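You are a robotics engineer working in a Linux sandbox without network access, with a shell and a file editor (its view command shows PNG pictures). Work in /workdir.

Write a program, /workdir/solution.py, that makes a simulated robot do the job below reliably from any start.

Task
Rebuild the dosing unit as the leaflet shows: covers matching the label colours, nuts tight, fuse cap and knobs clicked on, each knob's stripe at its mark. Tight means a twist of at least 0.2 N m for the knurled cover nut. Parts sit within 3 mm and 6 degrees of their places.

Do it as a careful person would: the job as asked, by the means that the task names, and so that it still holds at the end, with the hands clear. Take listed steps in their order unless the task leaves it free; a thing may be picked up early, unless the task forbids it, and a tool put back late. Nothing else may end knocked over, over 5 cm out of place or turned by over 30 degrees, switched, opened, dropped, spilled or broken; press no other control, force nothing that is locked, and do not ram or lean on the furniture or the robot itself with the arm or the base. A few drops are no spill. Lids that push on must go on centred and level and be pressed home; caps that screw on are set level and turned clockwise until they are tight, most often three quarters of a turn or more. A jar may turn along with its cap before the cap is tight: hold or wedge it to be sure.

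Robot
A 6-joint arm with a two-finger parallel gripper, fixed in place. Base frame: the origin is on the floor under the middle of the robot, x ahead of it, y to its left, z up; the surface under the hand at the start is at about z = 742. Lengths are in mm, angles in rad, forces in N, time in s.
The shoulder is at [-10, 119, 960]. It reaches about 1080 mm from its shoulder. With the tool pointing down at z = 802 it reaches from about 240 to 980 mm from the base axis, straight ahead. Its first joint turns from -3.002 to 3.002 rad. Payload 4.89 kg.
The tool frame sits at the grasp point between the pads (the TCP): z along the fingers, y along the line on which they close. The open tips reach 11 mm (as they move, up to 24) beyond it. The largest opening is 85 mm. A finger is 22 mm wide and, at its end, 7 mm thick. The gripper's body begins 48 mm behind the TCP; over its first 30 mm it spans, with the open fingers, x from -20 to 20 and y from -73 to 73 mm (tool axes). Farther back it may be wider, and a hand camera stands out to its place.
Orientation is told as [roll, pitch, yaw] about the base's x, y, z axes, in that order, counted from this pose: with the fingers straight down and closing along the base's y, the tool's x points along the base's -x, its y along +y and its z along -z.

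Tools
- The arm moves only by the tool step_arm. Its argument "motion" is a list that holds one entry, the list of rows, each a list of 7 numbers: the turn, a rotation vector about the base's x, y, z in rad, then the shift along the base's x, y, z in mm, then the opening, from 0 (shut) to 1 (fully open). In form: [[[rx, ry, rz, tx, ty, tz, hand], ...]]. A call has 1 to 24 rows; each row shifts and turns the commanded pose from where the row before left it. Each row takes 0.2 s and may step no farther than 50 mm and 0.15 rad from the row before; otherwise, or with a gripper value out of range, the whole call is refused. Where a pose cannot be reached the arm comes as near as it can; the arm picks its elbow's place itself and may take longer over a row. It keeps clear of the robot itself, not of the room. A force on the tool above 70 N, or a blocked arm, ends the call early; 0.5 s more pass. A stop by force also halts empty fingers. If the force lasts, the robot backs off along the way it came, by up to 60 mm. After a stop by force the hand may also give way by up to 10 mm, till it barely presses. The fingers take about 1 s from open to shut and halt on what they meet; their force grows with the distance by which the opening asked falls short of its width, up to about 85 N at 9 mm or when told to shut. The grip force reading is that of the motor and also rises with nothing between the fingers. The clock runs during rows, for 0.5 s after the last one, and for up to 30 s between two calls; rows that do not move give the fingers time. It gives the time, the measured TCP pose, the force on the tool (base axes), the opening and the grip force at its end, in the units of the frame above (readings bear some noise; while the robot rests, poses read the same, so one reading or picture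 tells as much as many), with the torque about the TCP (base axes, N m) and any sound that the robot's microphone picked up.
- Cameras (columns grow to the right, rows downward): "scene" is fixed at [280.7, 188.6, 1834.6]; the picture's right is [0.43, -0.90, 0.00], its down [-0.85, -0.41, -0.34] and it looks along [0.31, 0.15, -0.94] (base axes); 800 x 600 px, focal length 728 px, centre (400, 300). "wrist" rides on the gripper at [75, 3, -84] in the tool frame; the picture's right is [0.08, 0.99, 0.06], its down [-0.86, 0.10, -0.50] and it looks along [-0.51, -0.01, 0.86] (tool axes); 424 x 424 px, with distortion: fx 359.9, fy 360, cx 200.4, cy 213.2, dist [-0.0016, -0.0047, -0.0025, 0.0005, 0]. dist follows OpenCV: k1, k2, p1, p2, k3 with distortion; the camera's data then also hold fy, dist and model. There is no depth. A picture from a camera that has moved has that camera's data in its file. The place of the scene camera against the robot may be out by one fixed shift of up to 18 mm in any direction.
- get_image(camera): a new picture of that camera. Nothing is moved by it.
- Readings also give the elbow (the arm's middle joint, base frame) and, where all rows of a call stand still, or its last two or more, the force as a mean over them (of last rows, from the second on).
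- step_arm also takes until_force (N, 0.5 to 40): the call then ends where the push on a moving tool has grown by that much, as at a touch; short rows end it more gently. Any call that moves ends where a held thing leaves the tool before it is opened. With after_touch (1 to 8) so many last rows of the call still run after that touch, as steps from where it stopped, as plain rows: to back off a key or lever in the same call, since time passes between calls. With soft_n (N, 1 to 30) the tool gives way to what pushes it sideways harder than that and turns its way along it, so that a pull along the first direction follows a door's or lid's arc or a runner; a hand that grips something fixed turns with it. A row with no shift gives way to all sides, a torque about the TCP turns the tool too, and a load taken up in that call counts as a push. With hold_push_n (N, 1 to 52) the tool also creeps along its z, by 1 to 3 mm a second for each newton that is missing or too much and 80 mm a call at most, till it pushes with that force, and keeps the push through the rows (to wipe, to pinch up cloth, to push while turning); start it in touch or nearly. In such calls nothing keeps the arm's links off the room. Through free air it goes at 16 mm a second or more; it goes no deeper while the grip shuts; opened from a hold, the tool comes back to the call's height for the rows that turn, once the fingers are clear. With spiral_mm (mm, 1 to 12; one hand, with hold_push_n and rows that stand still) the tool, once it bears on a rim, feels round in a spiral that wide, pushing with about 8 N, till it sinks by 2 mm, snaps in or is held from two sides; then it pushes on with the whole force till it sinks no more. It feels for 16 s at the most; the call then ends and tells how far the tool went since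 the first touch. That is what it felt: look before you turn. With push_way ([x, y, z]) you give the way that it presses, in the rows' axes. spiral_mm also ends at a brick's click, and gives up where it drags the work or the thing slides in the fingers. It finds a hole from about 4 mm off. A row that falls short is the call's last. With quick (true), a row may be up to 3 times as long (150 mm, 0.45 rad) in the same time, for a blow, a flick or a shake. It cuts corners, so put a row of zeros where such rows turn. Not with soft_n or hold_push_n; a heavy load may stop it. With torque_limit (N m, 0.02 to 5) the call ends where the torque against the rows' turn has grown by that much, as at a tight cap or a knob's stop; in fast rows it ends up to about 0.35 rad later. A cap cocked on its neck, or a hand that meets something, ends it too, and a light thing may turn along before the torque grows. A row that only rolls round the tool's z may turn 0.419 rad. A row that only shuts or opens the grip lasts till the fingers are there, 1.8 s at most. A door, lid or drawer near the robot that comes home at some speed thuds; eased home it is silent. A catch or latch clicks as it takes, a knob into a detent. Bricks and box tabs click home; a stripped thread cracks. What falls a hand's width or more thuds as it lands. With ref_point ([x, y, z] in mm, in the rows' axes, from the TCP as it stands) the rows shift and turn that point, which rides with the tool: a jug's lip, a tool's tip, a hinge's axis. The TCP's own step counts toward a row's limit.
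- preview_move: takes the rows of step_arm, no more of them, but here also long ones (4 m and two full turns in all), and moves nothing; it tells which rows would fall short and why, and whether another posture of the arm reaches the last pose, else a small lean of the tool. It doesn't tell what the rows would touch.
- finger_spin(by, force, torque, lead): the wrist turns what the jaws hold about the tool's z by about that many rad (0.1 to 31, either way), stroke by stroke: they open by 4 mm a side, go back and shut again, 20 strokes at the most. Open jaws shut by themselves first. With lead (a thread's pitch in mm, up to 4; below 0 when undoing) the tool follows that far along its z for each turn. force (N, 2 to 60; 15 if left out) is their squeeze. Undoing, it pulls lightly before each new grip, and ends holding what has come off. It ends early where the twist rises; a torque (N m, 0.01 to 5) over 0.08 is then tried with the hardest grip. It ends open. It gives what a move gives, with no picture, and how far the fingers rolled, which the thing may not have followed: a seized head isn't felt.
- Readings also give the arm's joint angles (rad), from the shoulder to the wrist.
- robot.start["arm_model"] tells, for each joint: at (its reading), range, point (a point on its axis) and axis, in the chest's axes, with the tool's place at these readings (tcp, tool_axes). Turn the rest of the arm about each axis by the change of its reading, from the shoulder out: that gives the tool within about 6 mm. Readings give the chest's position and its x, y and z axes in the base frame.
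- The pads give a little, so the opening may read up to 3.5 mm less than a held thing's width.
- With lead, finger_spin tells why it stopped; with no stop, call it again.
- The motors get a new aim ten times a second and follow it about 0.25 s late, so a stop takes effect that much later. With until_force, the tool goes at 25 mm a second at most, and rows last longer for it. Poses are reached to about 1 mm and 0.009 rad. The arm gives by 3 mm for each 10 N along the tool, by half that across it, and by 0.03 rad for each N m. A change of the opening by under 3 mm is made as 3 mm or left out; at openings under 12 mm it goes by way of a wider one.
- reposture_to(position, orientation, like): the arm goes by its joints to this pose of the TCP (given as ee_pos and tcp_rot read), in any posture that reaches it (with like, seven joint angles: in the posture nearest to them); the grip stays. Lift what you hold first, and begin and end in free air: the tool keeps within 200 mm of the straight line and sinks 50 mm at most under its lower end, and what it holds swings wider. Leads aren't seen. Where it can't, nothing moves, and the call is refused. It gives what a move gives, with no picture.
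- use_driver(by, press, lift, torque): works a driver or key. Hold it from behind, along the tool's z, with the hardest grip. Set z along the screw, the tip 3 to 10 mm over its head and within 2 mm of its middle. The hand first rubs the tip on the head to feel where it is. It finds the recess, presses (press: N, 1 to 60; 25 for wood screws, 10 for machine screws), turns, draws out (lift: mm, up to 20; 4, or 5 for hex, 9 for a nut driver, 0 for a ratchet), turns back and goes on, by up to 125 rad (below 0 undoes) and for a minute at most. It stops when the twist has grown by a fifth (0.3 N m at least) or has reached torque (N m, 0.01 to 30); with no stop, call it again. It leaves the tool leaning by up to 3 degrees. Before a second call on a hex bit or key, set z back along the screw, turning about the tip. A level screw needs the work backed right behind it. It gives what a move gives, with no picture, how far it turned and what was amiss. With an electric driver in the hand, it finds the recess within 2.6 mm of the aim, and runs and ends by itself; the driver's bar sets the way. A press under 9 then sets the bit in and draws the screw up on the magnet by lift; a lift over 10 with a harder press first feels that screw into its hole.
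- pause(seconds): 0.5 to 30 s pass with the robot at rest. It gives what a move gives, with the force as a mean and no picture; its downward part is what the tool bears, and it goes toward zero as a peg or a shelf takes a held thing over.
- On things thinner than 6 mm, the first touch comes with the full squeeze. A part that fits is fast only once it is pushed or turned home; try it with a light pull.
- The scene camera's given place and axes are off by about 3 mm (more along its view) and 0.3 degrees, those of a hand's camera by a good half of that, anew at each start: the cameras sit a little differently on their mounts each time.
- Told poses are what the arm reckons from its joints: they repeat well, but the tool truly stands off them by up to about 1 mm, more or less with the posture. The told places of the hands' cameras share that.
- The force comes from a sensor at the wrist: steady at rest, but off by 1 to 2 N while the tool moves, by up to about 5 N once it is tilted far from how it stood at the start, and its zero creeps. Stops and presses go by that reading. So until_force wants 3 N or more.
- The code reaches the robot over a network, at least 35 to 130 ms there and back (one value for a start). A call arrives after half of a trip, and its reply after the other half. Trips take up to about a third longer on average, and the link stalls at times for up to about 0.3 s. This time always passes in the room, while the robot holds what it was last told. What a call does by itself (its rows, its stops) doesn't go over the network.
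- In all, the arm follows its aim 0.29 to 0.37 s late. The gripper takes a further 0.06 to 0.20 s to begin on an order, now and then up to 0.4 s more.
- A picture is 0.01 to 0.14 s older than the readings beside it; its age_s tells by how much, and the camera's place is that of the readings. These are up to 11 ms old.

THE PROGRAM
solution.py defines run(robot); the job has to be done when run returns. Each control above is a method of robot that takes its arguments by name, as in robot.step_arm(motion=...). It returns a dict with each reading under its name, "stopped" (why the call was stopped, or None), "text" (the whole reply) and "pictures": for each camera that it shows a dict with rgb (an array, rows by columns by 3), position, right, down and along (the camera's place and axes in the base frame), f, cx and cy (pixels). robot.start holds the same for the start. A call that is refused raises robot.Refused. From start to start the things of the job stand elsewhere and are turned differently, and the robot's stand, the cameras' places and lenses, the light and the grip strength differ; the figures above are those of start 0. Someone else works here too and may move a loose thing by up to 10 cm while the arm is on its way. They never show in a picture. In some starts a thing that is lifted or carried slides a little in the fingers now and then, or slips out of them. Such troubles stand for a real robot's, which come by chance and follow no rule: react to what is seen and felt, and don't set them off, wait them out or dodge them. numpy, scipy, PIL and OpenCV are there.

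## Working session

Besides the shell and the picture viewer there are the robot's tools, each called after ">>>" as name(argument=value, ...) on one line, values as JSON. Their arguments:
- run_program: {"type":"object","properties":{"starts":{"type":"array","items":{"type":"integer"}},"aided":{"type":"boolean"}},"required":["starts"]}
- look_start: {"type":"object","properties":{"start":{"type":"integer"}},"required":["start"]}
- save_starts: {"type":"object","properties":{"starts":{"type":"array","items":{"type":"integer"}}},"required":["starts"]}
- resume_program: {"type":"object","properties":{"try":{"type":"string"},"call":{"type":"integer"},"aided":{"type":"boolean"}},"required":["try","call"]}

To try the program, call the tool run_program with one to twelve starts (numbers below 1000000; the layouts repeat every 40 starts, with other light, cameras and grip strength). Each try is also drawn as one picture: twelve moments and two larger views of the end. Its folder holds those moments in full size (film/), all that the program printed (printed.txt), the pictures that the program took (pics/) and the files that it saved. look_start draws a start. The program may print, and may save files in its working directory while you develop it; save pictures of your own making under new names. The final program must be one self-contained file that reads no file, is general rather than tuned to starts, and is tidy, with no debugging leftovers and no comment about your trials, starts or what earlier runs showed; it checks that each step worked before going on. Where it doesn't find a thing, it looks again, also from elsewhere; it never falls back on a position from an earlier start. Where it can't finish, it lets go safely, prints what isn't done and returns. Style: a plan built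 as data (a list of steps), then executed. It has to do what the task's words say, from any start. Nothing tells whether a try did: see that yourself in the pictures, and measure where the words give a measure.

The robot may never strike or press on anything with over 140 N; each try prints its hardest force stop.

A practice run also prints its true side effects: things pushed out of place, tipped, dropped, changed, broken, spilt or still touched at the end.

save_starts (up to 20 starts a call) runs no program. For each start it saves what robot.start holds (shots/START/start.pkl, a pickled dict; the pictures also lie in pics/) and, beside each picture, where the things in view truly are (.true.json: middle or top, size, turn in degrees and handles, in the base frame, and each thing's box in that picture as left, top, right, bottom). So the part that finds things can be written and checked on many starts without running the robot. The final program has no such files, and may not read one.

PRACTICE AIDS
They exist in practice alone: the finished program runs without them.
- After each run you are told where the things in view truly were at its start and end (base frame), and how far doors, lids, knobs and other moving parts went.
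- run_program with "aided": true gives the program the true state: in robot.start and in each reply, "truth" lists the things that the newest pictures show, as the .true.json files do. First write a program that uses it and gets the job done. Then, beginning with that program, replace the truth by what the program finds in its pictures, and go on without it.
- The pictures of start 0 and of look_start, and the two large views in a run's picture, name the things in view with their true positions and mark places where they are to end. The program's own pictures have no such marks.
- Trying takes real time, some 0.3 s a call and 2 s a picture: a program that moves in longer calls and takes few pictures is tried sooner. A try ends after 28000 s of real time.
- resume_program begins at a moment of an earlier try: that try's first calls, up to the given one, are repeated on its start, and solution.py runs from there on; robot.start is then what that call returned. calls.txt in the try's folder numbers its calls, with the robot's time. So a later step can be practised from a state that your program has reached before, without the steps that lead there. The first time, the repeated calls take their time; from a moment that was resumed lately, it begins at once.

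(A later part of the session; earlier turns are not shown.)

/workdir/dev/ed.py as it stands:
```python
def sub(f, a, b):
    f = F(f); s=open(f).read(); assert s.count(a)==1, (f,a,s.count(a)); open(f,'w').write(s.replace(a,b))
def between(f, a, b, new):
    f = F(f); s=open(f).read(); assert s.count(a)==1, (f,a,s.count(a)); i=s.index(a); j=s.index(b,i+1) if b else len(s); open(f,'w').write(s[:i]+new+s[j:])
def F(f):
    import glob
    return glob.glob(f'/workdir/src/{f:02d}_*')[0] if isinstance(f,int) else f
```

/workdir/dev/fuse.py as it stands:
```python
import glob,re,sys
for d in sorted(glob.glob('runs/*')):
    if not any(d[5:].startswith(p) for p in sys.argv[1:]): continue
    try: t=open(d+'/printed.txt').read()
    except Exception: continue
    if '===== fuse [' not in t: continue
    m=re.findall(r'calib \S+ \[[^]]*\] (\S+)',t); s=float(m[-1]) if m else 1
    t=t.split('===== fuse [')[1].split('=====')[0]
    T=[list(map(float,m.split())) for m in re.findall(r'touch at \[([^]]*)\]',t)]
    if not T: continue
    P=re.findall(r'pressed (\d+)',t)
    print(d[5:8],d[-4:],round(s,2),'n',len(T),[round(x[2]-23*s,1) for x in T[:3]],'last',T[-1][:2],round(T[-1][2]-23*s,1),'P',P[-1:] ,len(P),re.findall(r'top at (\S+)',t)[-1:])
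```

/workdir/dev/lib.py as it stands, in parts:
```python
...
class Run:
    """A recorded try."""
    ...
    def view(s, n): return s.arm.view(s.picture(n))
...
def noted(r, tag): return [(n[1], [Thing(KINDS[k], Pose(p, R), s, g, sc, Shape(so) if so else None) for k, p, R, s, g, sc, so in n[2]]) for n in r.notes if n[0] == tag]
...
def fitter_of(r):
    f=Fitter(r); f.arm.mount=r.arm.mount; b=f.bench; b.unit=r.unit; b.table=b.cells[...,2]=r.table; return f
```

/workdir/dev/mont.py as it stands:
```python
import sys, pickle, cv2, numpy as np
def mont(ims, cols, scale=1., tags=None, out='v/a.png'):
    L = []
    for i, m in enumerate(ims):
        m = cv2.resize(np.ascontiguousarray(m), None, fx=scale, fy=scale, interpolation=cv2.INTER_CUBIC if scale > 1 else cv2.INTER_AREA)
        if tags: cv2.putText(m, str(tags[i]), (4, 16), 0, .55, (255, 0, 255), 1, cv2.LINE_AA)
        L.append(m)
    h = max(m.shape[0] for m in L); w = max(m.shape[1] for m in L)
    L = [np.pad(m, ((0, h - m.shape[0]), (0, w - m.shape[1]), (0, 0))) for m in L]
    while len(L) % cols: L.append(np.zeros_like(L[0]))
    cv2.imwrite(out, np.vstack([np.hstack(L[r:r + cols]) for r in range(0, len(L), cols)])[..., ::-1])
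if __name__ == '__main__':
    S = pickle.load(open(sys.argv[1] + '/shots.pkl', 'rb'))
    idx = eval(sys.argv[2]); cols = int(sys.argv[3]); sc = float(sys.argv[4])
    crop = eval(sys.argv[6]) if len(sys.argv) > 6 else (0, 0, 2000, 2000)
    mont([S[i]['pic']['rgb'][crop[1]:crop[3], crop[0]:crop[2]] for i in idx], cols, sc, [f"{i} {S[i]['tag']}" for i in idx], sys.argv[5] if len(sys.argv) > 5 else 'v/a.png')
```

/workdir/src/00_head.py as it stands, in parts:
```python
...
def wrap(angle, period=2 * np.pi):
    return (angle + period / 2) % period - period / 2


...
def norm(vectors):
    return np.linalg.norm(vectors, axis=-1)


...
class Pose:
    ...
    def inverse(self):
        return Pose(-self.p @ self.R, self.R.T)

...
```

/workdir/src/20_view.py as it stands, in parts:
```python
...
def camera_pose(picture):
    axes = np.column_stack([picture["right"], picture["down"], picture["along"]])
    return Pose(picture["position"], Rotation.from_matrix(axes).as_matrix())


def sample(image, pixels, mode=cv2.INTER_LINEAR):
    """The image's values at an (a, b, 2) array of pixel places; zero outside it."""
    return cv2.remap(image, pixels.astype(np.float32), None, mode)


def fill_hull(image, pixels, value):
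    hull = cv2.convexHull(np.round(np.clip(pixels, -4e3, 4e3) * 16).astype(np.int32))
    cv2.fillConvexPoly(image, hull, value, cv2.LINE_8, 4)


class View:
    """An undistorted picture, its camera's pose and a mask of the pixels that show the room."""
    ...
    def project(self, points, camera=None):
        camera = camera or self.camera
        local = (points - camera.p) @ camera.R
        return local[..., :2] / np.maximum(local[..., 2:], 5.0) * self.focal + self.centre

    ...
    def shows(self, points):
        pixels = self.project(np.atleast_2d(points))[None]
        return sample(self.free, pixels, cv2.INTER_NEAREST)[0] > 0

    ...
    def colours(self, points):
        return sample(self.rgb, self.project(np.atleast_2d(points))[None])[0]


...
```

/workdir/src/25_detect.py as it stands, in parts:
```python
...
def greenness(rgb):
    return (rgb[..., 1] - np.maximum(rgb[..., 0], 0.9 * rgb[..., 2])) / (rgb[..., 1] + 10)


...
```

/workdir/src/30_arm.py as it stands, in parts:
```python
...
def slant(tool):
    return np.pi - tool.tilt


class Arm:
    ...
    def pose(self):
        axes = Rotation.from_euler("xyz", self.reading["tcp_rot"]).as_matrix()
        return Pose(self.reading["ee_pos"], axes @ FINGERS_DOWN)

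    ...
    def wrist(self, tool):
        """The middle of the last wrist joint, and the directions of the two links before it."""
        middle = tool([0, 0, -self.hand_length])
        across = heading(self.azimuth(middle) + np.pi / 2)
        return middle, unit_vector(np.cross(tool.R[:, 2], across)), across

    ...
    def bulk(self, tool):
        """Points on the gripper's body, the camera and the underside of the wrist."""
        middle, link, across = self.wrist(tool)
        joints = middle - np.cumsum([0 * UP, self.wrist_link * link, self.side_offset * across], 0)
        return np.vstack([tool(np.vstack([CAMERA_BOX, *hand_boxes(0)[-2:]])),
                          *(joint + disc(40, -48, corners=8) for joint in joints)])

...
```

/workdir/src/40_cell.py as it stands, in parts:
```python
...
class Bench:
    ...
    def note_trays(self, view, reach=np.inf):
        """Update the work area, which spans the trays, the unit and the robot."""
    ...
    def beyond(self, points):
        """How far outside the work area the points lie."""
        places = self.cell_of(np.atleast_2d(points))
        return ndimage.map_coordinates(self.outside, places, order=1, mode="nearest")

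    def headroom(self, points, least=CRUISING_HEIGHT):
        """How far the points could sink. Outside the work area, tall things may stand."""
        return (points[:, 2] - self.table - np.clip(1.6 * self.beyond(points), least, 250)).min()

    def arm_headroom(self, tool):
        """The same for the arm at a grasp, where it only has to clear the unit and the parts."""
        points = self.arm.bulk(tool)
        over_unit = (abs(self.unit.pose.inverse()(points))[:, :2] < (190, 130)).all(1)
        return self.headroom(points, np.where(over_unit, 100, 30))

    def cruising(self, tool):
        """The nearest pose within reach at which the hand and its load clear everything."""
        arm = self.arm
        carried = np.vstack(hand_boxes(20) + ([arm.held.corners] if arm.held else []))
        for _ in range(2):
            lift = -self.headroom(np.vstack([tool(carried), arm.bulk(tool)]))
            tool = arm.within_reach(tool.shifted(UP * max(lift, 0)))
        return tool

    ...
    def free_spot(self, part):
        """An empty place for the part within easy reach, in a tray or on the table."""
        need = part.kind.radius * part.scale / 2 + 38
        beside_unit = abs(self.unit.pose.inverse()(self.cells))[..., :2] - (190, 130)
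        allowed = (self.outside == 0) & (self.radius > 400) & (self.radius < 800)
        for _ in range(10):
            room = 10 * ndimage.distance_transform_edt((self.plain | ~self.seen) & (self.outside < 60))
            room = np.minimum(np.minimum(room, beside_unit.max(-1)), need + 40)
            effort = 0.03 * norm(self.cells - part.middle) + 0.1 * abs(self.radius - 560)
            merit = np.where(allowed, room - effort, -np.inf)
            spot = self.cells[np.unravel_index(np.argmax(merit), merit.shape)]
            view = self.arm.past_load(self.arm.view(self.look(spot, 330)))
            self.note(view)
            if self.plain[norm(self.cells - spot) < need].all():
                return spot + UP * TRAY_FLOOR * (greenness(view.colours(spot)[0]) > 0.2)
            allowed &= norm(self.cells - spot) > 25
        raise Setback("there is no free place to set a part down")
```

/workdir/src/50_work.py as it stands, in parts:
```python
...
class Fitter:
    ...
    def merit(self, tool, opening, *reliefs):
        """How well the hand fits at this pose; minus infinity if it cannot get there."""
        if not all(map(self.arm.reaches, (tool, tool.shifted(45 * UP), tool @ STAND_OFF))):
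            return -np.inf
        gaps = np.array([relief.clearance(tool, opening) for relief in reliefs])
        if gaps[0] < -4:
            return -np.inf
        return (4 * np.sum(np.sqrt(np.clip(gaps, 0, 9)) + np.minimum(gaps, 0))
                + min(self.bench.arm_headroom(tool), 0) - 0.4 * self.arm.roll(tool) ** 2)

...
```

>>> run_program(starts=[1023,1027,1029,1030,1035,1009,1036,1038,1039], aided=true)

```text
start 1023: the program ran to its end; ended at 1063 s after 454 calls; force stops 0; side effects: none; picture: runs/024_start1023/film.png
truly, at the start (base frame, mm): white dosing unit middle [647.0, 47.0, 782.0], turned 4.0 degrees; cream squeeze tube middle [876.0, 275.0, 753.0], turned -63.0 degrees; orange roller hub middle [752.0, 230.0, 755.0], turned -172.0 degrees; red pump cover middle [739.0, -233.0, 753.0], turned 155.0 degrees; cream squeeze tube middle [790.0, 402.0, 753.0], turned 0.0 degrees; orange roller hub middle [695.0, 438.0, 755.0], turned -104.0 degrees; blue pump cover middle [761.0, 304.0, 753.0], turned 84.0 degrees; cream squeeze tube middle [646.0, -224.0, 753.0], turned -118.0 degrees; orange roller hub middle [725.0, -304.0, 755.0], turned -118.0 degrees; yellow pump cover middle [877.0, 386.0, 753.0], turned -52.0 degrees; ceramic fuse middle [536.0, -342.0, 760.0], turned -98.0 degrees; knurled cover nut middle [682.0, 378.0, 749.0], turned 83.0 degrees; knurled cover nut middle [682.0, 345.0, 749.0], turned -24.0 degrees; black speed knob middle [611.0, -284.0, 750.0], turned -142.0 degrees; knurled cover nut middle [679.0, 248.0, 749.0], turned 59.0 degrees; knurled cover nut middle [459.0, -161.0, 745.0], turned -70.0 degrees
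truly, at the end (base frame, mm): white dosing unit middle [647.0, 47.0, 782.0], turned 4.0 degrees; cream squeeze tube middle [646.0, 66.0, 805.0], turned 4.0 degrees; red pump cover middle [554.0, 72.0, 820.0], turned -176.0 degrees; cream squeeze tube middle [556.0, 60.0, 805.0], turned 4.0 degrees; blue pump cover middle [645.0, 77.0, 820.0], turned 4.0 degrees; cream squeeze tube middle [736.0, 72.0, 805.0], turned 4.0 degrees; yellow pump cover middle [735.0, 83.0, 820.0], turned 4.0 degrees; knurled cover nut middle [606.0, 97.0, 828.0], turned 124.0 degrees; knurled cover nut middle [684.0, 58.0, 828.0], turned -65.0 degrees; black speed knob middle [650.0, -5.0, 803.0], turned 5.0 degrees; knurled cover nut middle [696.0, 102.0, 828.0], turned 115.0 degrees; knurled cover nut middle [774.0, 64.0, 821.0], turned -133.0 degrees; black speed knob middle [740.0, 0.0, 803.0], turned 4.0 degrees; knurled cover nut middle [593.0, 52.0, 828.0], turned 54.0 degrees; knurled cover nut middle [516.0, 91.0, 828.0], turned 169.0 degrees; black speed knob middle [560.0, -11.0, 803.0], turned 4.0 degrees

start 1027: the program ran to its end; ended at 1182 s after 501 calls; force stops 0; side effects: none; picture: runs/024_start1027/film.png
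truly, at the start (base frame, mm): white dosing unit middle [491.0, 393.0, 779.0], turned -8.0 degrees; cream squeeze tube middle [446.0, 864.0, 750.0], turned 79.0 degrees; orange roller hub middle [481.0, 672.0, 752.0], turned -149.0 degrees; red pump cover middle [553.0, 860.0, 750.0], turned -22.0 degrees; cream squeeze tube middle [476.0, 771.0, 750.0], turned -39.0 degrees; orange roller hub middle [351.0, 881.0, 752.0], turned -57.0 degrees; blue pump cover middle [620.0, 200.0, 750.0], turned 159.0 degrees; cream squeeze tube middle [731.0, 192.0, 750.0], turned -15.0 degrees; orange roller hub middle [714.0, 108.0, 752.0], turned 11.0 degrees; yellow pump cover middle [587.0, 712.0, 750.0], turned 23.0 degrees; ceramic fuse middle [554.0, 27.0, 757.0], turned 81.0 degrees; knurled cover nut middle [355.0, 783.0, 746.0], turned 131.0 degrees; knurled cover nut middle [384.0, 742.0, 746.0], turned -48.0 degrees; black speed knob middle [648.0, 111.0, 747.0], turned -109.0 degrees; knurled cover nut middle [353.0, 688.0, 746.0], turned -167.0 degrees; knurled cover nut middle [466.0, 200.0, 746.0], turned -144.0 degrees
truly, at the end (base frame, mm): white dosing unit middle [491.0, 393.0, 779.0], turned -8.0 degrees; cream squeeze tube middle [583.0, 399.0, 802.0], turned -9.0 degrees; red pump cover middle [405.0, 435.0, 817.0], turned -8.0 degrees; cream squeeze tube middle [494.0, 411.0, 802.0], turned -8.0 degrees; blue pump cover middle [495.0, 422.0, 817.0], turned 172.0 degrees; cream squeeze tube middle [405.0, 424.0, 802.0], turned -8.0 degrees; yellow pump cover middle [584.0, 410.0, 817.0], turned -8.0 degrees; knurled cover nut middle [618.0, 383.0, 818.0], turned -86.0 degrees; knurled cover nut middle [550.0, 436.0, 824.0], turned -27.0 degrees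; black speed knob middle [572.0, 328.0, 800.0], turned -10.0 degrees; knurled cover nut middle [529.0, 396.0, 824.0], turned -71.0 degrees; knurled cover nut middle [440.0, 409.0, 824.0], turned -137.0 degrees; black speed knob middle [483.0, 341.0, 800.0], turned -8.0 degrees; knurled cover nut middle [461.0, 449.0, 824.0], turned -169.0 degrees; knurled cover nut middle [372.0, 462.0, 824.0], turned -64.0 degrees; black speed knob middle [394.0, 353.0, 800.0], turned -9.0 degrees

start 1029: the program ran to its end; ended at 1191 s after 515 calls; force stops 0; side effects: none; picture: runs/024_start1029/film.png
truly, at the start (base frame, mm): white dosing unit middle [489.0, 413.0, 794.0], turned -131.0 degrees; cream squeeze tube middle [530.0, 845.0, 763.0], turned 132.0 degrees; orange roller hub middle [596.0, 693.0, 766.0], turned -134.0 degrees; red pump cover middle [711.0, 216.0, 763.0], turned 167.0 degrees; cream squeeze tube middle [688.0, 757.0, 763.0], turned 57.0 degrees; orange roller hub middle [449.0, 826.0, 766.0], turned 125.0 degrees; blue pump cover middle [654.0, 840.0, 763.0], turned 95.0 degrees; cream squeeze tube middle [617.0, 171.0, 763.0], turned 120.0 degrees; orange roller hub middle [756.0, 136.0, 766.0], turned -70.0 degrees; yellow pump cover middle [564.0, 766.0, 763.0], turned -135.0 degrees; ceramic fuse middle [629.0, 9.0, 771.0], turned -2.0 degrees; knurled cover nut middle [476.0, 786.0, 759.0], turned -132.0 degrees; knurled cover nut middle [485.0, 715.0, 759.0], turned 170.0 degrees; black speed knob middle [675.0, 125.0, 761.0], turned -103.0 degrees; knurled cover nut middle [497.0, 671.0, 759.0], turned -73.0 degrees; knurled cover nut middle [504.0, 127.0, 759.0], turned -96.0 degrees
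truly, at the end (base frame, mm): white dosing unit middle [488.0, 414.0, 794.0], turned -131.0 degrees; cream squeeze tube middle [503.0, 401.0, 819.0], turned -131.0 degrees; red pump cover middle [574.0, 465.0, 834.0], turned -131.0 degrees; cream squeeze tube middle [441.0, 329.0, 819.0], turned -131.0 degrees; blue pump cover middle [512.0, 393.0, 834.0], turned 49.0 degrees; cream squeeze tube middle [566.0, 472.0, 819.0], turned -131.0 degrees; yellow pump cover middle [449.0, 322.0, 834.0], turned -131.0 degrees; knurled cover nut middle [555.0, 407.0, 841.0], turned -113.0 degrees; knurled cover nut middle [531.0, 450.0, 841.0], turned 147.0 degrees; black speed knob middle [384.0, 378.0, 816.0], turned -132.0 degrees; knurled cover nut middle [617.0, 479.0, 841.0], turned 22.0 degrees; knurled cover nut middle [406.0, 307.0, 835.0], turned -95.0 degrees; black speed knob middle [446.0, 450.0, 816.0], turned -132.0 degrees; knurled cover nut middle [492.0, 336.0, 841.0], turned -51.0 degrees; knurled cover nut middle [469.0, 378.0, 841.0], turned 161.0 degrees; black speed knob middle [508.0, 521.0, 816.0], turned -131.0 degrees

start 1030: the program ran to its end; ended at 1677 s after 651 calls; force stops 0; side effects: none; picture: runs/024_start1030/film.png
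truly, at the start (base frame, mm): white dosing unit middle [627.0, 145.0, 784.0], turned 153.0 degrees; cream squeeze tube middle [788.0, 513.0, 755.0], turned 84.0 degrees; orange roller hub middle [651.0, 390.0, 758.0], turned 144.0 degrees; red pump cover middle [629.0, -81.0, 755.0], turned -137.0 degrees; cream squeeze tube middle [688.0, 472.0, 755.0], turned -104.0 degrees; orange roller hub middle [597.0, 572.0, 758.0], turned -157.0 degrees; blue pump cover middle [741.0, -111.0, 755.0], turned -70.0 degrees; cream squeeze tube middle [699.0, 557.0, 755.0], turned -178.0 degrees; orange roller hub middle [734.0, -207.0, 758.0], turned -13.0 degrees; yellow pump cover middle [785.0, 414.0, 755.0], turned -14.0 degrees; ceramic fuse middle [439.0, -222.0, 759.0], turned 133.0 degrees; knurled cover nut middle [609.0, 502.0, 751.0], turned 85.0 degrees; knurled cover nut middle [579.0, 466.0, 751.0], turned 111.0 degrees; black speed knob middle [651.0, -189.0, 753.0], turned 175.0 degrees; knurled cover nut middle [581.0, 429.0, 751.0], turned -51.0 degrees; knurled cover nut middle [499.0, -109.0, 751.0], turned -44.0 degrees
truly, at the end (base frame, mm): white dosing unit middle [626.0, 145.0, 784.0], turned 153.0 degrees; cream squeeze tube middle [537.0, 168.0, 808.0], turned 153.0 degrees; red pump cover middle [693.0, 77.0, 823.0], turned 153.0 degrees; cream squeeze tube middle [698.0, 87.0, 808.0], turned 153.0 degrees; blue pump cover middle [612.0, 118.0, 823.0], turned -27.0 degrees; cream squeeze tube middle [617.0, 127.0, 808.0], turned 153.0 degrees; yellow pump cover middle [531.0, 159.0, 823.0], turned -27.0 degrees; knurled cover nut middle [508.0, 196.0, 824.0], turned 132.0 degrees; knurled cover nut middle [555.0, 123.0, 829.0], turned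 109.0 degrees; black speed knob middle [650.0, 192.0, 806.0], turned 153.0 degrees; knurled cover nut middle [588.0, 154.0, 829.0], turned -179.0 degrees; knurled cover nut middle [716.0, 41.0, 829.0], turned -72.0 degrees; black speed knob middle [569.0, 233.0, 806.0], turned 153.0 degrees; knurled cover nut middle [669.0, 113.0, 829.0], turned 104.0 degrees; knurled cover nut middle [636.0, 82.0, 829.0], turned 33.0 degrees; black speed knob middle [730.0, 151.0, 806.0], turned 153.0 degrees

start 1035: the program ran to its end; ended at 1464 s after 575 calls; force stops 0; side effects: none; picture: runs/024_start1035/film.png
truly, at the start (base frame, mm): white dosing unit middle [624.0, 86.0, 777.0], turned -23.0 degrees; cream squeeze tube middle [770.0, -213.0, 746.0], turned 33.0 degrees; orange roller hub middle [707.0, 315.0, 749.0], turned -43.0 degrees; red pump cover middle [783.0, 476.0, 746.0], turned -32.0 degrees; cream squeeze tube middle [758.0, 378.0, 746.0], turned 167.0 degrees; orange roller hub middle [676.0, 509.0, 749.0], turned -3.0 degrees; blue pump cover middle [877.0, 438.0, 746.0], turned 73.0 degrees; cream squeeze tube middle [653.0, -167.0, 746.0], turned -43.0 degrees; orange roller hub middle [732.0, -274.0, 749.0], turned 177.0 degrees; yellow pump cover middle [846.0, 309.0, 746.0], turned 87.0 degrees; ceramic fuse middle [566.0, -296.0, 754.0], turned -28.0 degrees; knurled cover nut middle [648.0, 466.0, 742.0], turned -99.0 degrees; knurled cover nut middle [656.0, 388.0, 742.0], turned -68.0 degrees; black speed knob middle [680.0, -274.0, 744.0], turned 151.0 degrees; knurled cover nut middle [645.0, 336.0, 742.0], turned -126.0 degrees; knurled cover nut middle [598.0, -140.0, 742.0], turned 131.0 degrees
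truly, at the end (base frame, mm): white dosing unit middle [624.0, 87.0, 777.0], turned -23.0 degrees; cream squeeze tube middle [718.0, 68.0, 801.0], turned -23.0 degrees; red pump cover middle [550.0, 153.0, 817.0], turned -23.0 degrees; cream squeeze tube middle [545.0, 142.0, 801.0], turned -24.0 degrees; blue pump cover middle [636.0, 116.0, 817.0], turned 156.0 degrees; cream squeeze tube middle [632.0, 105.0, 801.0], turned -23.0 degrees; yellow pump cover middle [723.0, 78.0, 817.0], turned 157.0 degrees; knurled cover nut middle [663.0, 79.0, 825.0], turned 13.0 degrees; knurled cover nut middle [609.0, 152.0, 825.0], turned -55.0 degrees; black speed knob middle [602.0, 36.0, 799.0], turned -24.0 degrees; knurled cover nut middle [576.0, 117.0, 825.0], turned -99.0 degrees; knurled cover nut middle [522.0, 189.0, 825.0], turned 153.0 degrees; black speed knob middle [688.0, -1.0, 799.0], turned -27.0 degrees; knurled cover nut middle [696.0, 114.0, 825.0], turned -120.0 degrees; knurled cover nut middle [750.0, 42.0, 818.0], turned 116.0 degrees; black speed knob middle [515.0, 74.0, 799.0], turned -22.0 degrees

start 1009: the program ran to its end; ended at 1090 s after 465 calls; force stops 0; side effects: none; picture: runs/024_start1009/film.png
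truly, at the start (base frame, mm): white dosing unit middle [525.0, 322.0, 796.0], turned 159.0 degrees; cream squeeze tube middle [623.0, 716.0, 765.0], turned 67.0 degrees; orange roller hub middle [551.0, 558.0, 767.0], turned -8.0 degrees; red pump cover middle [677.0, 566.0, 765.0], turned -108.0 degrees; cream squeeze tube middle [710.0, 82.0, 764.0], turned 13.0 degrees; orange roller hub middle [541.0, 763.0, 767.0], turned -105.0 degrees; blue pump cover middle [711.0, 655.0, 765.0], turned -120.0 degrees; cream squeeze tube middle [626.0, 66.0, 764.0], turned -98.0 degrees; orange roller hub middle [704.0, -26.0, 767.0], turned 175.0 degrees; yellow pump cover middle [582.0, 635.0, 765.0], turned -161.0 degrees; ceramic fuse middle [487.0, -67.0, 772.0], turned 166.0 degrees; knurled cover nut middle [528.0, 695.0, 760.0], turned 160.0 degrees; knurled cover nut middle [482.0, 651.0, 760.0], turned -33.0 degrees; black speed knob middle [622.0, 3.0, 762.0], turned -175.0 degrees; knurled cover nut middle [482.0, 615.0, 760.0], turned -177.0 degrees; knurled cover nut middle [474.0, 101.0, 760.0], turned -23.0 degrees
truly, at the end (base frame, mm): white dosing unit middle [525.0, 321.0, 796.0], turned 159.0 degrees; cream squeeze tube middle [427.0, 337.0, 821.0], turned 159.0 degrees; red pump cover middle [603.0, 256.0, 837.0], turned 159.0 degrees; cream squeeze tube middle [517.0, 302.0, 821.0], turned 158.0 degrees; blue pump cover middle [513.0, 291.0, 837.0], turned 159.0 degrees; cream squeeze tube middle [607.0, 266.0, 821.0], turned 159.0 degrees; yellow pump cover middle [423.0, 326.0, 837.0], turned 159.0 degrees; knurled cover nut middle [394.0, 362.0, 838.0], turned 95.0 degrees; knurled cover nut middle [452.0, 290.0, 845.0], turned -2.0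 degrees; black speed knob middle [545.0, 373.0, 818.0], turned 157.0 degrees; knurled cover nut middle [484.0, 327.0, 845.0], turned 130.0 degrees; knurled cover nut middle [542.0, 254.0, 845.0], turned 5.0 degrees; black speed knob middle [455.0, 409.0, 818.0], turned 159.0 degrees; knurled cover nut middle [632.0, 219.0, 845.0], turned 156.0 degrees; knurled cover nut middle [574.0, 292.0, 845.0], turned -61.0 degrees; black speed knob middle [636.0, 338.0, 818.0], turned 156.0 degrees

start 1036: the program crashed; ended at 1130 s after 476 calls; force stops 0; side effects: dosing knob2 is still touched; picture: runs/024_start1036/film.png
truly, at the start (base frame, mm): white dosing unit middle [592.0, 276.0, 791.0], turned 9.0 degrees; cream squeeze tube middle [738.0, 82.0, 761.0], turned -81.0 degrees; orange roller hub middle [645.0, 580.0, 764.0], turned 47.0 degrees; red pump cover middle [643.0, 651.0, 762.0], turned 80.0 degrees; cream squeeze tube middle [744.0, 600.0, 762.0], turned -70.0 degrees; orange roller hub middle [538.0, 774.0, 764.0], turned -149.0 degrees; blue pump cover middle [845.0, 72.0, 761.0], turned 3.0 degrees; cream squeeze tube middle [786.0, 720.0, 762.0], turned -97.0 degrees; orange roller hub middle [843.0, -30.0, 764.0], turned 31.0 degrees; yellow pump cover middle [642.0, 745.0, 762.0], turned -138.0 degrees; ceramic fuse middle [604.0, -112.0, 769.0], turned -1.0 degrees; knurled cover nut middle [708.0, -15.0, 758.0], turned -103.0 degrees; knurled cover nut middle [565.0, 638.0, 758.0], turned 48.0 degrees; black speed knob middle [773.0, -13.0, 759.0], turned 33.0 degrees; knurled cover nut middle [539.0, 577.0, 758.0], turned 167.0 degrees; knurled cover nut middle [657.0, 109.0, 758.0], turned 41.0 degrees
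truly, at the end (base frame, mm): white dosing unit middle [592.0, 276.0, 791.0], turned 9.0 degrees; cream squeeze tube middle [499.0, 282.0, 815.0], turned 8.0 degrees; red pump cover middle [497.0, 293.0, 831.0], turned 9.0 degrees; cream squeeze tube middle [590.0, 296.0, 815.0], turned 8.0 degrees; blue pump cover middle [588.0, 307.0, 831.0], turned 9.0 degrees; cream squeeze tube middle [681.0, 309.0, 815.0], turned 9.0 degrees; yellow pump cover middle [679.0, 321.0, 831.0], turned -171.0 degrees; knurled cover nut middle [629.0, 291.0, 836.0], turned 13.0 degrees; knurled cover nut middle [720.0, 304.0, 831.0], turned -97.0 degrees; black speed knob middle [600.0, 223.0, 813.0], turned 9.0 degrees; knurled cover nut middle [638.0, 337.0, 836.0], turned -124.0 degrees; knurled cover nut middle [547.0, 323.0, 836.0], turned -9.0 degrees; black speed knob middle [509.0, 209.0, 813.0], turned 8.0 degrees; knurled cover nut middle [456.0, 309.0, 836.0], turned 161.0 degrees; knurled cover nut middle [538.0, 277.0, 836.0], turned -39.0 degrees; black speed knob middle [692.0, 237.0, 839.0], turned 10.0 degrees
                                                                                                                                                                                                                                                                                                                                                                                                                                                                                                                                                                                                                                                                                                                                                                                                                                                                                                                                                                                                                                                                                                                                
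Traceback (most recent call last):
  File "solution.py", line 1839, in run
    try: _run(rec)
         ~~~~^^^^^
  File "solution.py", line 1803, in run
    fitter.perform(plan[0])
    ~~~~~~~~~~~~~~^^^^^^^^^
  File "solution.py", line 1711, in perform
    seat, misfits = self.line_up(step), misfits + 1
                    ~~~~~~~~~~~~^^^^^^
  File "solution.py", line 1524, in line_up
    unit = fit([arm.past_load(view)], bench.unit, freedom((3, 3, 0), (0, 0, 0.01)),
           ~~~^^^^^^^^^^^^^^^^^^^^^^^^^^^^^^^^^^^^^^^^^^^^^^^^^^^^^^^^^^^^^^^^^^^^^
  File "solution.py", line 489, in fit
    outline = trace(view, current)
  File "solution.py", line 431, in trace
    seen = sample(layers, sides * 3, cv2.INTER_NEAREST)
  File "solution.py", line 329, in sample
    return cv2.remap(image, pixels.astype(np.float32), None, mode)
           ~~~~~~~~~^^^^^^^^^^^^^^^^^^^^^^^^^^^^^^^^^^^^^^^^^^^^^^
cv2.error: OpenCV(4.12.0) /io/opencv/modules/imgproc/src/imgwarp.cpp:1713: error: (-215:Assertion failed) dst.cols < SHRT_MAX && dst.rows < SHRT_MAX && src.cols < SHRT_MAX && src.rows < SHRT_MAX in function 'remap'

start 1038: the program ran to its end; ended at 1152 s after 492 calls; force stops 0; side effects: none; picture: runs/024_start1038/film.png
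truly, at the start (base frame, mm): white dosing unit middle [580.0, 349.0, 787.0], turned -151.0 degrees; cream squeeze tube middle [644.0, 658.0, 759.0], turned 102.0 degrees; orange roller hub middle [604.0, 598.0, 761.0], turned 102.0 degrees; red pump cover middle [630.0, 758.0, 759.0], turned 45.0 degrees; cream squeeze tube middle [708.0, 590.0, 759.0], turned 88.0 degrees; orange roller hub middle [552.0, 762.0, 761.0], turned 83.0 degrees; blue pump cover middle [805.0, 127.0, 758.0], turned 118.0 degrees; cream squeeze tube middle [762.0, 709.0, 759.0], turned -124.0 degrees; orange roller hub middle [852.0, 20.0, 761.0], turned 44.0 degrees; yellow pump cover middle [725.0, 96.0, 758.0], turned 89.0 degrees; ceramic fuse middle [545.0, -79.0, 762.0], turned 46.0 degrees; knurled cover nut middle [511.0, 734.0, 755.0], turned -47.0 degrees; knurled cover nut middle [526.0, 660.0, 755.0], turned 50.0 degrees; black speed knob middle [640.0, 99.0, 756.0], turned 130.0 degrees; knurled cover nut middle [536.0, 612.0, 755.0], turned 70.0 degrees; knurled cover nut middle [713.0, -21.0, 755.0], turned -118.0 degrees
truly, at the end (base frame, mm): white dosing unit middle [580.0, 348.0, 787.0], turned -151.0 degrees; cream squeeze tube middle [589.0, 332.0, 810.0], turned -151.0 degrees; red pump cover middle [672.0, 365.0, 825.0], turned 29.0 degrees; cream squeeze tube middle [667.0, 375.0, 810.0], turned -151.0 degrees; blue pump cover middle [594.0, 322.0, 825.0], turned -151.0 degrees; cream squeeze tube middle [512.0, 289.0, 810.0], turned -151.0 degrees; yellow pump cover middle [516.0, 279.0, 825.0], turned 29.0 degrees; knurled cover nut middle [474.0, 280.0, 826.0], turned -135.0 degrees; knurled cover nut middle [559.0, 278.0, 832.0], turned 35.0 degrees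; black speed knob middle [632.0, 437.0, 808.0], turned -152.0 degrees; knurled cover nut middle [551.0, 323.0, 832.0], turned 99.0 degrees; knurled cover nut middle [637.0, 321.0, 832.0], turned -59.0 degrees; black speed knob middle [477.0, 350.0, 808.0], turned -150.0 degrees; knurled cover nut middle [715.0, 365.0, 832.0], turned -117.0 degrees; knurled cover nut middle [629.0, 366.0, 832.0], turned -56.0 degrees; black speed knob middle [555.0, 394.0, 808.0], turned -152.0 degrees

start 1039: the program ran to its end; ended at 1212 s after 499 calls; force stops 0; side effects: none; picture: runs/024_start1039/film.png
truly, at the start (base frame, mm): white dosing unit middle [615.0, 232.0, 777.0], turned 165.0 degrees; cream squeeze tube middle [698.0, 660.0, 748.0], turned 84.0 degrees; orange roller hub middle [681.0, 497.0, 750.0], turned 58.0 degrees; red pump cover middle [794.0, 663.0, 748.0], turned -100.0 degrees; cream squeeze tube middle [657.0, 577.0, 748.0], turned -93.0 degrees; orange roller hub middle [574.0, 683.0, 750.0], turned -159.0 degrees; blue pump cover middle [777.0, -45.0, 747.0], turned 90.0 degrees; cream squeeze tube middle [683.0, -5.0, 747.0], turned -61.0 degrees; orange roller hub middle [737.0, -150.0, 750.0], turned -138.0 degrees; yellow pump cover middle [769.0, 535.0, 748.0], turned -60.0 degrees; ceramic fuse middle [518.0, -107.0, 755.0], turned -119.0 degrees; knurled cover nut middle [586.0, 619.0, 744.0], turned -81.0 degrees; knurled cover nut middle [556.0, 596.0, 744.0], turned 126.0 degrees; black speed knob middle [674.0, -78.0, 745.0], turned -38.0 degrees; knurled cover nut middle [542.0, 536.0, 744.0], turned -150.0 degrees; knurled cover nut middle [581.0, 8.0, 744.0], turned -151.0 degrees
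truly, at the end (base frame, mm): white dosing unit middle [616.0, 232.0, 777.0], turned 165.0 degrees; cream squeeze tube middle [612.0, 213.0, 801.0], turned 165.0 degrees; red pump cover middle [697.0, 179.0, 816.0], turned -15.0 degrees; cream squeeze tube middle [700.0, 189.0, 801.0], turned 165.0 degrees; blue pump cover middle [608.0, 203.0, 816.0], turned 165.0 degrees; cream squeeze tube middle [523.0, 237.0, 801.0], turned 165.0 degrees; yellow pump cover middle [519.0, 226.0, 816.0], turned -15.0 degrees; knurled cover nut middle [489.0, 258.0, 817.0], turned 9.0 degrees; knurled cover nut middle [550.0, 195.0, 824.0], turned 125.0 degrees; black speed knob middle [542.0, 308.0, 799.0], turned 163.0 degrees; knurled cover nut middle [577.0, 234.0, 824.0], turned -106.0 degrees; knurled cover nut middle [639.0, 171.0, 824.0], turned -137.0 degrees; black speed knob middle [630.0, 283.0, 799.0], turned 162.0 degrees; knurled cover nut middle [728.0, 147.0, 824.0], turned 100.0 degrees; knurled cover nut middle [666.0, 209.0, 824.0], turned 117.0 degrees; black speed knob middle [719.0, 259.0, 799.0], turned 164.0 degrees
```

```bash
cd /workdir && python3 dev/odd.py 024; python3 dev/slides.py 024; python3 dev/fuse.py 024; grep -h "^real" runs/024*/printed.txt | tr '\n' ' '
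```

```text
024_start1009 OK
024_start1023 OK 
   cover9#177 T12.8 T14.2 T14.9 T11.4 T11.7 T1.1 ^-0.1
024_start1027 OK 
   tube2#37 [#45 SETBACK the tube is no longer where it was] T0.4 ^0.2
024_start1029 OK 
   cover7#182 slid3.7(0.84) T0.2 ^-0.3 
   cover8#200 restood slid2.6(0.78) T0.6 ^-0.2 
   cover9#236 slid6.3(0.82) T13.5 T13.6 T13.8 T-0.3 ^-0.2 
   knob18#425 T6.8 T7.4 T7.7 T7.2 T7.0 T-0.2 ^1.1 P25s ^-0.1s <0deg
024_start1030 OK 
   tube3#56 restood slid3.6(0.58) T0.5 ^0.3 
   hub4#97 slid3.5(0.59) T-0.5 ^-0.0 
   nut10#206 !#215 {'heard': 'thud', 'stopped in row 6': 'the held thing left the tool; the commanded pose is [#215 SETBACK the arm was stopped (stopped in row 6: the held thin] [#216 LOST at [646.5  -14.97 858.19]] ex1(0.89) T3.0 
   nut11#240 ex1(0.89) T3.4 
   fuse16#363 ex11(0.36) T15.4 ^15.6 P25 P40 ^0.7
024_start1035 OK 
   tube3#60 slid3.3(0.7) T0.3 ^0.1 
   nut10#205 !#214 {'stopped in row 4': 'the held thing left the tool; the commanded pose is now the measured [#214 SETBACK the arm was stopped (stopped in row 4: the held thin] [#215 LOST at [ 581.08 -197.27  848.79]] T7.1 
   nut14#308 ex87(0.62) ex89(0.7) restood !#335 {'the forearm leant on something, up to 4 N': ''} !#350 {'stopped in row 5': 'the held thing left the tool; the commanded pose is now the measured [#350 SETBACK the arm was stopped (stopped in row 5: the held thin] [#351 LOST at [ 609.42 -130.39  849.19]] T6.9
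024_start1036 
   knob20#465 [#476 Traceback (most recent call last):]
024_start1038 OK
024_start1039 OK 
   cover9#205 [#214 SETBACK the fingers missed the yellow cover] T0.0 ^0.2
1029 cover9:3@428 cover11:3@506 cover12:5@540 | 1030 tube4:4@213 hub5:3@248 cover10:-2@416 DROP11@447 | 1035 tube3:3@141 DROP11@430 DROP17@787 fuse24:79@1424 | 
tube 27 2 [4.1, 3.3]
hub 27 1 [2.9]
cover 27 4 [3.5, 2.9, 5.2, -2.3]
nut 36 0 []
fuse 10 1 [79.0]
knob 9 0 []
024 1009 1.01 n 1 [-5.8] last [0.04, -0.08] -5.8 P ['25'] 1 ['-0.1']
024 1023 0.94 n 1 [-5.9] last [0.93, -0.2] -5.9 P ['52'] 3 ['0.0']
024 1027 0.94 n 1 [-7.3] last [0.65, 0.23] -7.3 P ['25'] 1 ['0.2']
024 1029 0.99 n 1 [-3.9] last [-0.09, 0.17] -3.9 P ['40'] 2 ['0.1']
024 1030 0.94 n 1 [-6.3] last [0.43, -0.58] -6.3 P ['40'] 2 ['0.7']
024 1035 0.98 n 1 [-4.4] last [-0.16, 0.35] -4.4 P [] 0 ['0.8']
024 1036 0.96 n 1 [-3.6] last [0.45, -0.55] -3.6 P ['40'] 2 ['0.4']
024 1038 0.93 n 1 [-5.7] last [-0.29, 0.1] -5.7 P ['52'] 3 ['-0.2']
024 1039 0.96 n 1 [-3.5] last [1.74, 0.14] -3.5 P ['52'] 3 ['0.5']
real 1310 cpu 94 real 1436 cpu 86 real 1364 cpu 128 real 1503 cpu 126 real 1870 cpu 383 real 1626 cpu 210 real 1273 cpu 132 real 1523 cpu 136 real 1458 cpu 90 
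```

```bash
cd /workdir && python3 dev/slides.py 018 022 024 | tail -7; grep -n -A32 "#318 " runs/024_start1035/printed.txt | cut -c1-210
```

```text
1004 tube1:3@72 hub5:5@232 hub6:4@261 cover10:-3@380 fuse21:86@934 | 1007 hub7:3@279 | 1009 tube2:2@94 DROP12@455 | 1011 cover9:3@345 DROP11@430 fuse24:80@1114 | 1014 cover9:-3@326 | 1015 tube3:3@139 DROP21@746 | 1016 hub8:5@342 DROP15@542 | 1037 tube3:6@136 | 1022 tube1:5@66 tube3:3@146 | 1024 tube2:7@100 cover8:6@374 cover10:6@452 | 1025 tube1:6@61 tube4:7@222 | 1029 DROP2@112 DROP17@1001 | 1030 cover12:-4@451 DROP17@632 | 1033 tube3:7@142 | 1035 tube3:6@142 DROP14@537 fuse22:80@1299 | 1029 cover9:3@428 cover11:3@506 cover12:5@540 | 1030 tube4:4@213 hub5:3@248 cover10:-2@416 DROP11@447 | 1035 tube3:3@141 DROP11@430 DROP17@787 fuse24:79@1424 | 
tube 99 13 [3.3, 1.6, 2.8, 5.9, 4.9, 3.1, 6.7, 6.4, 6.6, 7.2, 6.2, 4.1, 3.3]
hub 99 5 [5.4, 4.3, 3.0, 4.9, 2.9]
cover 99 10 [-3.1, 2.5, -2.9, 5.7, 5.6, -3.8, 3.5, 2.9, 5.2, -2.3]
nut 126 0 []
fuse 36 4 [85.8, 80.0, 80.3, 79.0]
knob 32 0 []
453:  #318 look/fly 5  t690.6 [596.3, -273.2, 888.4] [0.0, 0.003, -0.472] F[0.1, -0.2, 0.2] Mz-0.01 w84.8/0.0 
454-  #319 locate/look get_image
455-locate nut 0.55 [ 594.6  -276.95  745.92] (0.76, array([ 594.08, -276.55,  745.92]), 90)
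456-  #320 look/fly 17  t697.2 [600.0, -271.6, 888.4] [0.0, 0.0, 1.74] F[0.3, -0.4, 0.2] Mz-0.01 w84.8/0.1 
457-  #321 examine/look get_image
458-  #322 look/fly 24  t703.0 [597.7, -269.8, 888.4] [-0.003, 0.0, -1.431] F[0.0, -0.4, 0.1] Mz-0.02 w84.8/0.0 
459-  #323 look/fly 9  t705.5 [596.3, -268.3, 888.6] [-0.006, 0.0, -2.669] F[0.5, -0.3, -0.2] Mz-0.01 w84.8/0.0 
460-  #324 examine/look get_image
461-examined 14 0.7 [ 601.19 -266.01  742.05] 89
462-grasp 74.4 lean 0.53 cost -43.4 gaps [13.2, 13.2]
463-  #325 pick/fly 10  t717.8 [616.5, -238.1, 876.3] [0.002, -0.523, -2.039] F[-0.6, -0.5, -0.9] Mz0.01 w50.0/0.0 
464-  #326 pick/fly 2 {'until_force': 15} t721.7 [615.4, -237.2, 797.4] [-0.002, -0.532, -2.039] F[-0.8, -0.1, -1.0] Mz0.05 w50.0/0.1 
465-  #327 restand/pick get_image
466-pregrasp 0.63 [-1.19 -3.29  0.  ] -4.4
467-  #328 restand/pick 4  t723.4 [612.6, -248.9, 783.0] [0.002, -0.525, -2.116] F[-0.4, -0.1, -1.0] Mz0.03 w30.8/0.0 
468-  #329 restand/pick 6 {'until_force': 8} t725.4 [605.2, -260.2, 760.9] [0.002, -0.524, -2.116] F[0.5, 0.3, 2.3] Mz0.0 w30.8/0.1 
469-  #330 pick/grip 1  t726.8 [604.6, -260.7, 761.4] [0.0, -0.526, -2.12] F[-2.0, 0.4, 4.3] Mz0.05 w20.0/32.0 
470-  #331 set_down/fly 23  t732.4 [604.6, -190.9, 870.4] [0.0, 1.03, -0.648] F[0.3, 0.0, -0.1] Mz0.04 w20.0/31.8 
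471-  #332 set_down/fly 2 {'until_force': 15} t736.6 [605.2, -191.3, 783.4] [-0.002, 1.023, -0.642] F[-0.1, 0.5, 0.2] Mz0.06 w20.0/32.0 
472-  #333 restand/set_down 22 {'until_force': 4} t741.3 [605.2, -191.2, 757.1] [-0.014, 1.03, -0.656] F[-0.2, 0.5, 1.0] Mz0.07 w20.0/32.1 {'stopped in row 21': 'TOUCH'}
473-set down at [ 0.    0.17 -1.38]
474-  #334 let_go/grip 1  t742.5 [605.2, -191.1, 757.1] [-0.014, 1.03, -0.656] F[0.0, 0.6, 0.2] Mz0.08 w29.1/0.1 
475-  #335 set_down/let_go 4  t744.1 [631.3, -211.4, 777.2] [-0.014, 1.03, -0.656] F[-0.4, 0.5, 0.1] Mz0.03 w29.1/0.0 {'the forearm leant on something, up to 4 N': ''}
476-  #336 look/fly 2  t745.3 [630.8, -210.9, 870.9] [-0.014, 1.028, -0.657] F[0.4, -0.2, -0.1] Mz0.01 w29.1/0.1 
477-  #337 look/fly 11  t748.3 [588.7, -182.0, 884.4] [0.0, 0.0, -0.327] F[0.2, -0.7, -0.3] Mz-0.02 w85.2/0.2 
478-  #338 locate/look get_image
479-locate nut 1.0 [ 589.83 -179.87  748.43] (0.92, array([ 592.62, -181.55,  735.09]), 0)
480-  #339 look/fly 17  t755.0 [594.5, -182.2, 890.3] [-0.002, 0.0, 1.868] F[0.0, -0.4, -0.3] Mz-0.02 w85.2/0.1 
481-  #340 examine/look get_image
482-  #341 look/fly 24  t760.7 [592.8, -180.5, 890.2] [0.003, 0.002, -1.291] F[0.0, 0.1, -0.3] Mz-0.01 w85.2/0.1 
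483-  #342 look/fly 9  t763.4 [591.4, -179.3, 890.6] [0.002, 0.0, -2.525] F[0.4, -0.4, -0.6] Mz-0.02 w85.2/0.1 
484-  #343 examine/look get_image
485-examined 15 0.87 [ 592.87 -181.6   735.09] 0
```

```bash
cd /workdir && cat > /tmp/t.py <<'E'
from lib import *
r=Run('runs/024_start1035'); f=fitter_of(r); b=f.bench; arm=f.arm
for n in r.pics:
    if n<335 and r.log[n]['who'][-1]=='look': b.note_trays(r.view(n),400)
pic=r.start['pictures']['scene']; v=View(pic,camera_pose(pic)); im=np.ascontiguousarray(pic['rgb']).copy()
arm.reading=r.log[335]['reply']; T=arm.pose; print(arm.reading['elbow'], arm.reading['joint angles'], arm.wrist(T), arm.hand_length, arm.wrist_link, arm.side_offset)
P=arm.bulk(T); print(b.arm_headroom(T), b.beyond(P)[-24:].round(), P[-24::8,2]-b.table)
for p in v.project(P): cv2.circle(im,tuple(p.astype(int)),2,(255,0,255),-1)
for p in v.project(b.cells[(b.outside>0)&(b.outside<11)]): cv2.circle(im,tuple(p.astype(int)),1,(255,255,0),-1)
cv2.imwrite('v/a.png',im[...,::-1])
E
cp /tmp/t.py dev/t_tmp.py; python3 dev/t_tmp.py
```

```text
[384.0, -209.9, 1138.1] [-0.593, 1.138, 0.0, 0.827, 0.937, 1.531, 0.033] (array([ 797.75, -335.25,  901.77]), array([ 0.43, -0.29, -0.86]), array([0.56, 0.83, 0.  ])) 241.99893999999998 99.94075999999998 133.95168
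17.52670329200589 [ 4.  0.  0.  0.  0.  0.  0.  0.  0.  0.  0.  0.  0.  0.  0.  0. 28.  0.  0.  9. 38. 63. 68. 56.] [122.68 208.34 208.34]
```

View /workdir/v/a.png

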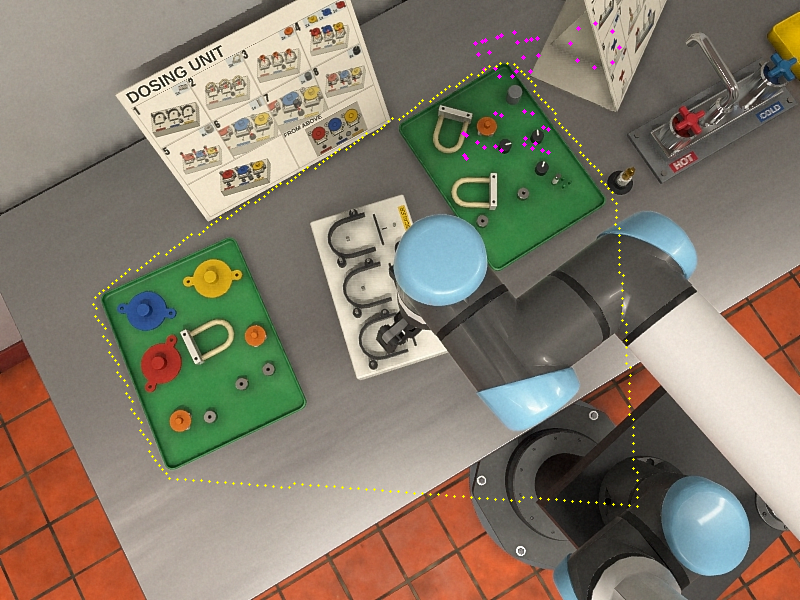

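```bash
cd /workdir/dev && cat > /tmp/e.py <<'E'
from ed import *
between(20,"def sample(","def fill_hull",'''def sample(image, pixels, mode=cv2.INTER_LINEAR):
    """The image's values at an array of pixel places; zero outside it."""
    places = np.float32(pixels).reshape(-1, 2)
    rows = np.pad(places, ((0, 256 - len(places) % 256), (0, 0))).reshape(-1, 256, 2)
    values = cv2.remap(image, rows, None, mode).reshape(-1, *image.shape[2:])
    return values[:len(places)].reshape(pixels.shape[:-1] + image.shape[2:])


''')
sub(20,'''        pixels = self.project(np.atleast_2d(points))[None]
        return sample(self.free, pixels, cv2.INTER_NEAREST)[0] > 0''','''        return sample(self.free, self.project(points), cv2.INTER_NEAREST) > 0''')
sub(20,"return sample(self.rgb, self.project(np.atleast_2d(points))[None])[0]","return sample(self.rgb, self.project(points))")
sub(40,"greenness(view.colours(spot)[0])","greenness(view.colours(spot))")
between(40,"    def arm_headroom(","    def cruising(",'''    def crowding(self, tool):
        """How near the arm comes to the unit, the parts and tall things at a grasp."""
        points = self.arm.bulk(tool)
        over_unit = (abs(self.unit.pose.inverse()(points))[:, :2] < (190, 130)).all(1)
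        return (max(-self.headroom(points, np.where(over_unit, 100, 30)), 0)
                + 0.1 * slant(tool) * self.beyond(points).max())

''')
sub(50,"+ min(self.bench.arm_headroom(tool), 0) - 0.4","- self.bench.crowding(tool) - 0.4")
E
python3 -c "exec(open('/tmp/e.py').read())"; cd ..; grep -n "arm_headroom\|\.shows(\|\.colours(" src/*.py; grep -n -A22 "#177 " runs/024_start1023/printed.txt | grep -v "^.*  #" | cut -c1-200;  grep -n "^touch\|^held\|^unit" runs/024_start1023/printed.txt | sed -n '28,42p' | cut -c1-200; cat dev/tr.py
```

```text
src/25_detect.py:54:    return view.shows(thing.at(thing.shape.points)).mean()
src/40_cell.py:276:                return spot + UP * TRAY_FLOOR * (greenness(view.colours(spot)) > 0.2)
src/60_plan.py:53:    labels = [np.vstack([view.colours(points)[view.shows(points)] for view in views])
258-top at -0.2 
259-===== yellow cover [96. 30. 16.]
262-locate yellow cover 0.72 [876.73 385.94 743.08] (0.79, array([876.89, 385.69, 743.08]), 0)
263-grasp 33.9 lean 0.0 cost 0.0 gaps [50.0, 30.6]
267-pregrasp 0.71 [0.41 0.05 0.  ] 0.0
274-slide fits [(0.74, 1.2), (0.41, -1.7), (0.74, 1.2), (0.73, 1.2), (0.12, 9.2), (0.21, 12.3)]
275-held 0.74 [0.99 0.06 0.  ] -0.4
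276-unit 0.59 [-0.03 -0.29  0.  ] 0.04
227:touch at [-0.05  0.19  0.3 ] -0.6 [-0.5 -1.1  0.6]
249:held 0.76 [-0.12  0.1   0.  ] -0.1
250:unit 0.59 [ 0.12 -0.24  0.  ] -0.1
253:touch at [0.35 0.25 0.21] 0.0 [-0.5 -1.   0.7]
275:held 0.74 [0.99 0.06 0.  ] -0.4
276:unit 0.59 [-0.03 -0.29  0.  ] 0.04
280:touch at [-1.15 -0.01 12.75] 0.3 [-4. -1. -2.]
283:touch at [-0.05  1.27 14.16] 0.2 [-1.2 -0.2  0.3]
286:touch at [ 0.59  1.35 14.87] 0.2 [-0.7  0.   0.3]
289:touch at [-0.68  1.39 11.36] 0.2 [-1.   0.1 -0.1]
292:touch at [-0.92  0.81 11.66] -0.1 [-2.9  3.8 -0.4]
295:touch at [-0.09 -0.32  1.07] 0.1 [-1.   5.1 -0.9]
317:held 0.73 [-0.59 -0.07  0.  ] 0.0
318:unit 0.64 [0.14 0.6  0.  ] -0.05
321:touch at [-0.24  0.11  6.65] 0.1 [-0.3 -0.5 -1.9]
from lib import *
# tr.py run first last name-fragments
r=Run('runs/'+sys.argv[1]); p=None; keys=sys.argv[4].split(',')
for e in r.log[int(sys.argv[2]):int(sys.argv[3])+1]:
    R=e['reply']
    if 'ee_pos' not in R: continue
    p=R['ee_pos']; T=[min([t for t in R['truth'] if k in t['name']],key=lambda t:norm(np.subtract(t['centre'],p)),default=None) for k in keys]
    print(e['n'],e['who'][-1][:7],*[f'{k[:5]}{v}' for k,v in e['kw'].items() if k!='motion'],*p,'r',*np.degrees(R['tcp_rot']).round(1),'F',*np.round(R['contact_force']).astype(int),'w',R['width'],R.get('heard',''),'STOP' if R['stopped'] else '','|',*[' '.join(str(int(x)) for x in t['centre']+[t['yaw'],t['tilt']])+' |' for t in T if t])
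```

```bash
cd /workdir && cat > dev/t_knob.py <<'E'
from lib import *
A=[]
for d in sorted(sum((glob.glob(f'runs/{p}*') for p in sys.argv[1:]),[])):
    r=Run(d); row=[]
    for n,(t,) in noted(r,'check'):
        T=r.log[n]['reply']['truth']; u=[x for x in T if 'unit' in x['name']]; k=[x for x in T if 'knob' in x['name'] and norm(np.subtract(x['centre'],t.pose.p)[:2])<5]
        if u and k:
            U=[th for m,th in noted(r,'hover') if m<n][-1][1]
            row.append((wrap(k[0]['yaw']-u[0]['yaw'],360),np.degrees(wrap(t.pose.yaw-U.pose.yaw)),np.degrees(wrap(r.view(n).tool.yaw-t.pose.yaw))))
    A+=row
A=np.array(A); print(len(A),'true',A[:,0].mean().round(2),A[:,0].std().round(2),'meas-true',(A[:,1]-A[:,0]).mean().round(2),(A[:,1]-A[:,0]).std().round(2),np.sort(A[:,1]-A[:,0])[[0,1,2,-3,-2,-1]])
print(np.sort(A[abs(A[:,1])<2.5,0])[[0,1,2,3,4,-3,-2,-1]], A[abs(A[:,1])>=2.5,:2].T)
E
python3 dev/t_knob.py 018 022 024
```

```text
32 true -0.25 1.37 meas-true 0.21 1.33 [-2.51 -2.33 -2.09  1.49  2.08  2.39]
[-2. -2. -2. -2. -2.  2.  2.  3.] []
```

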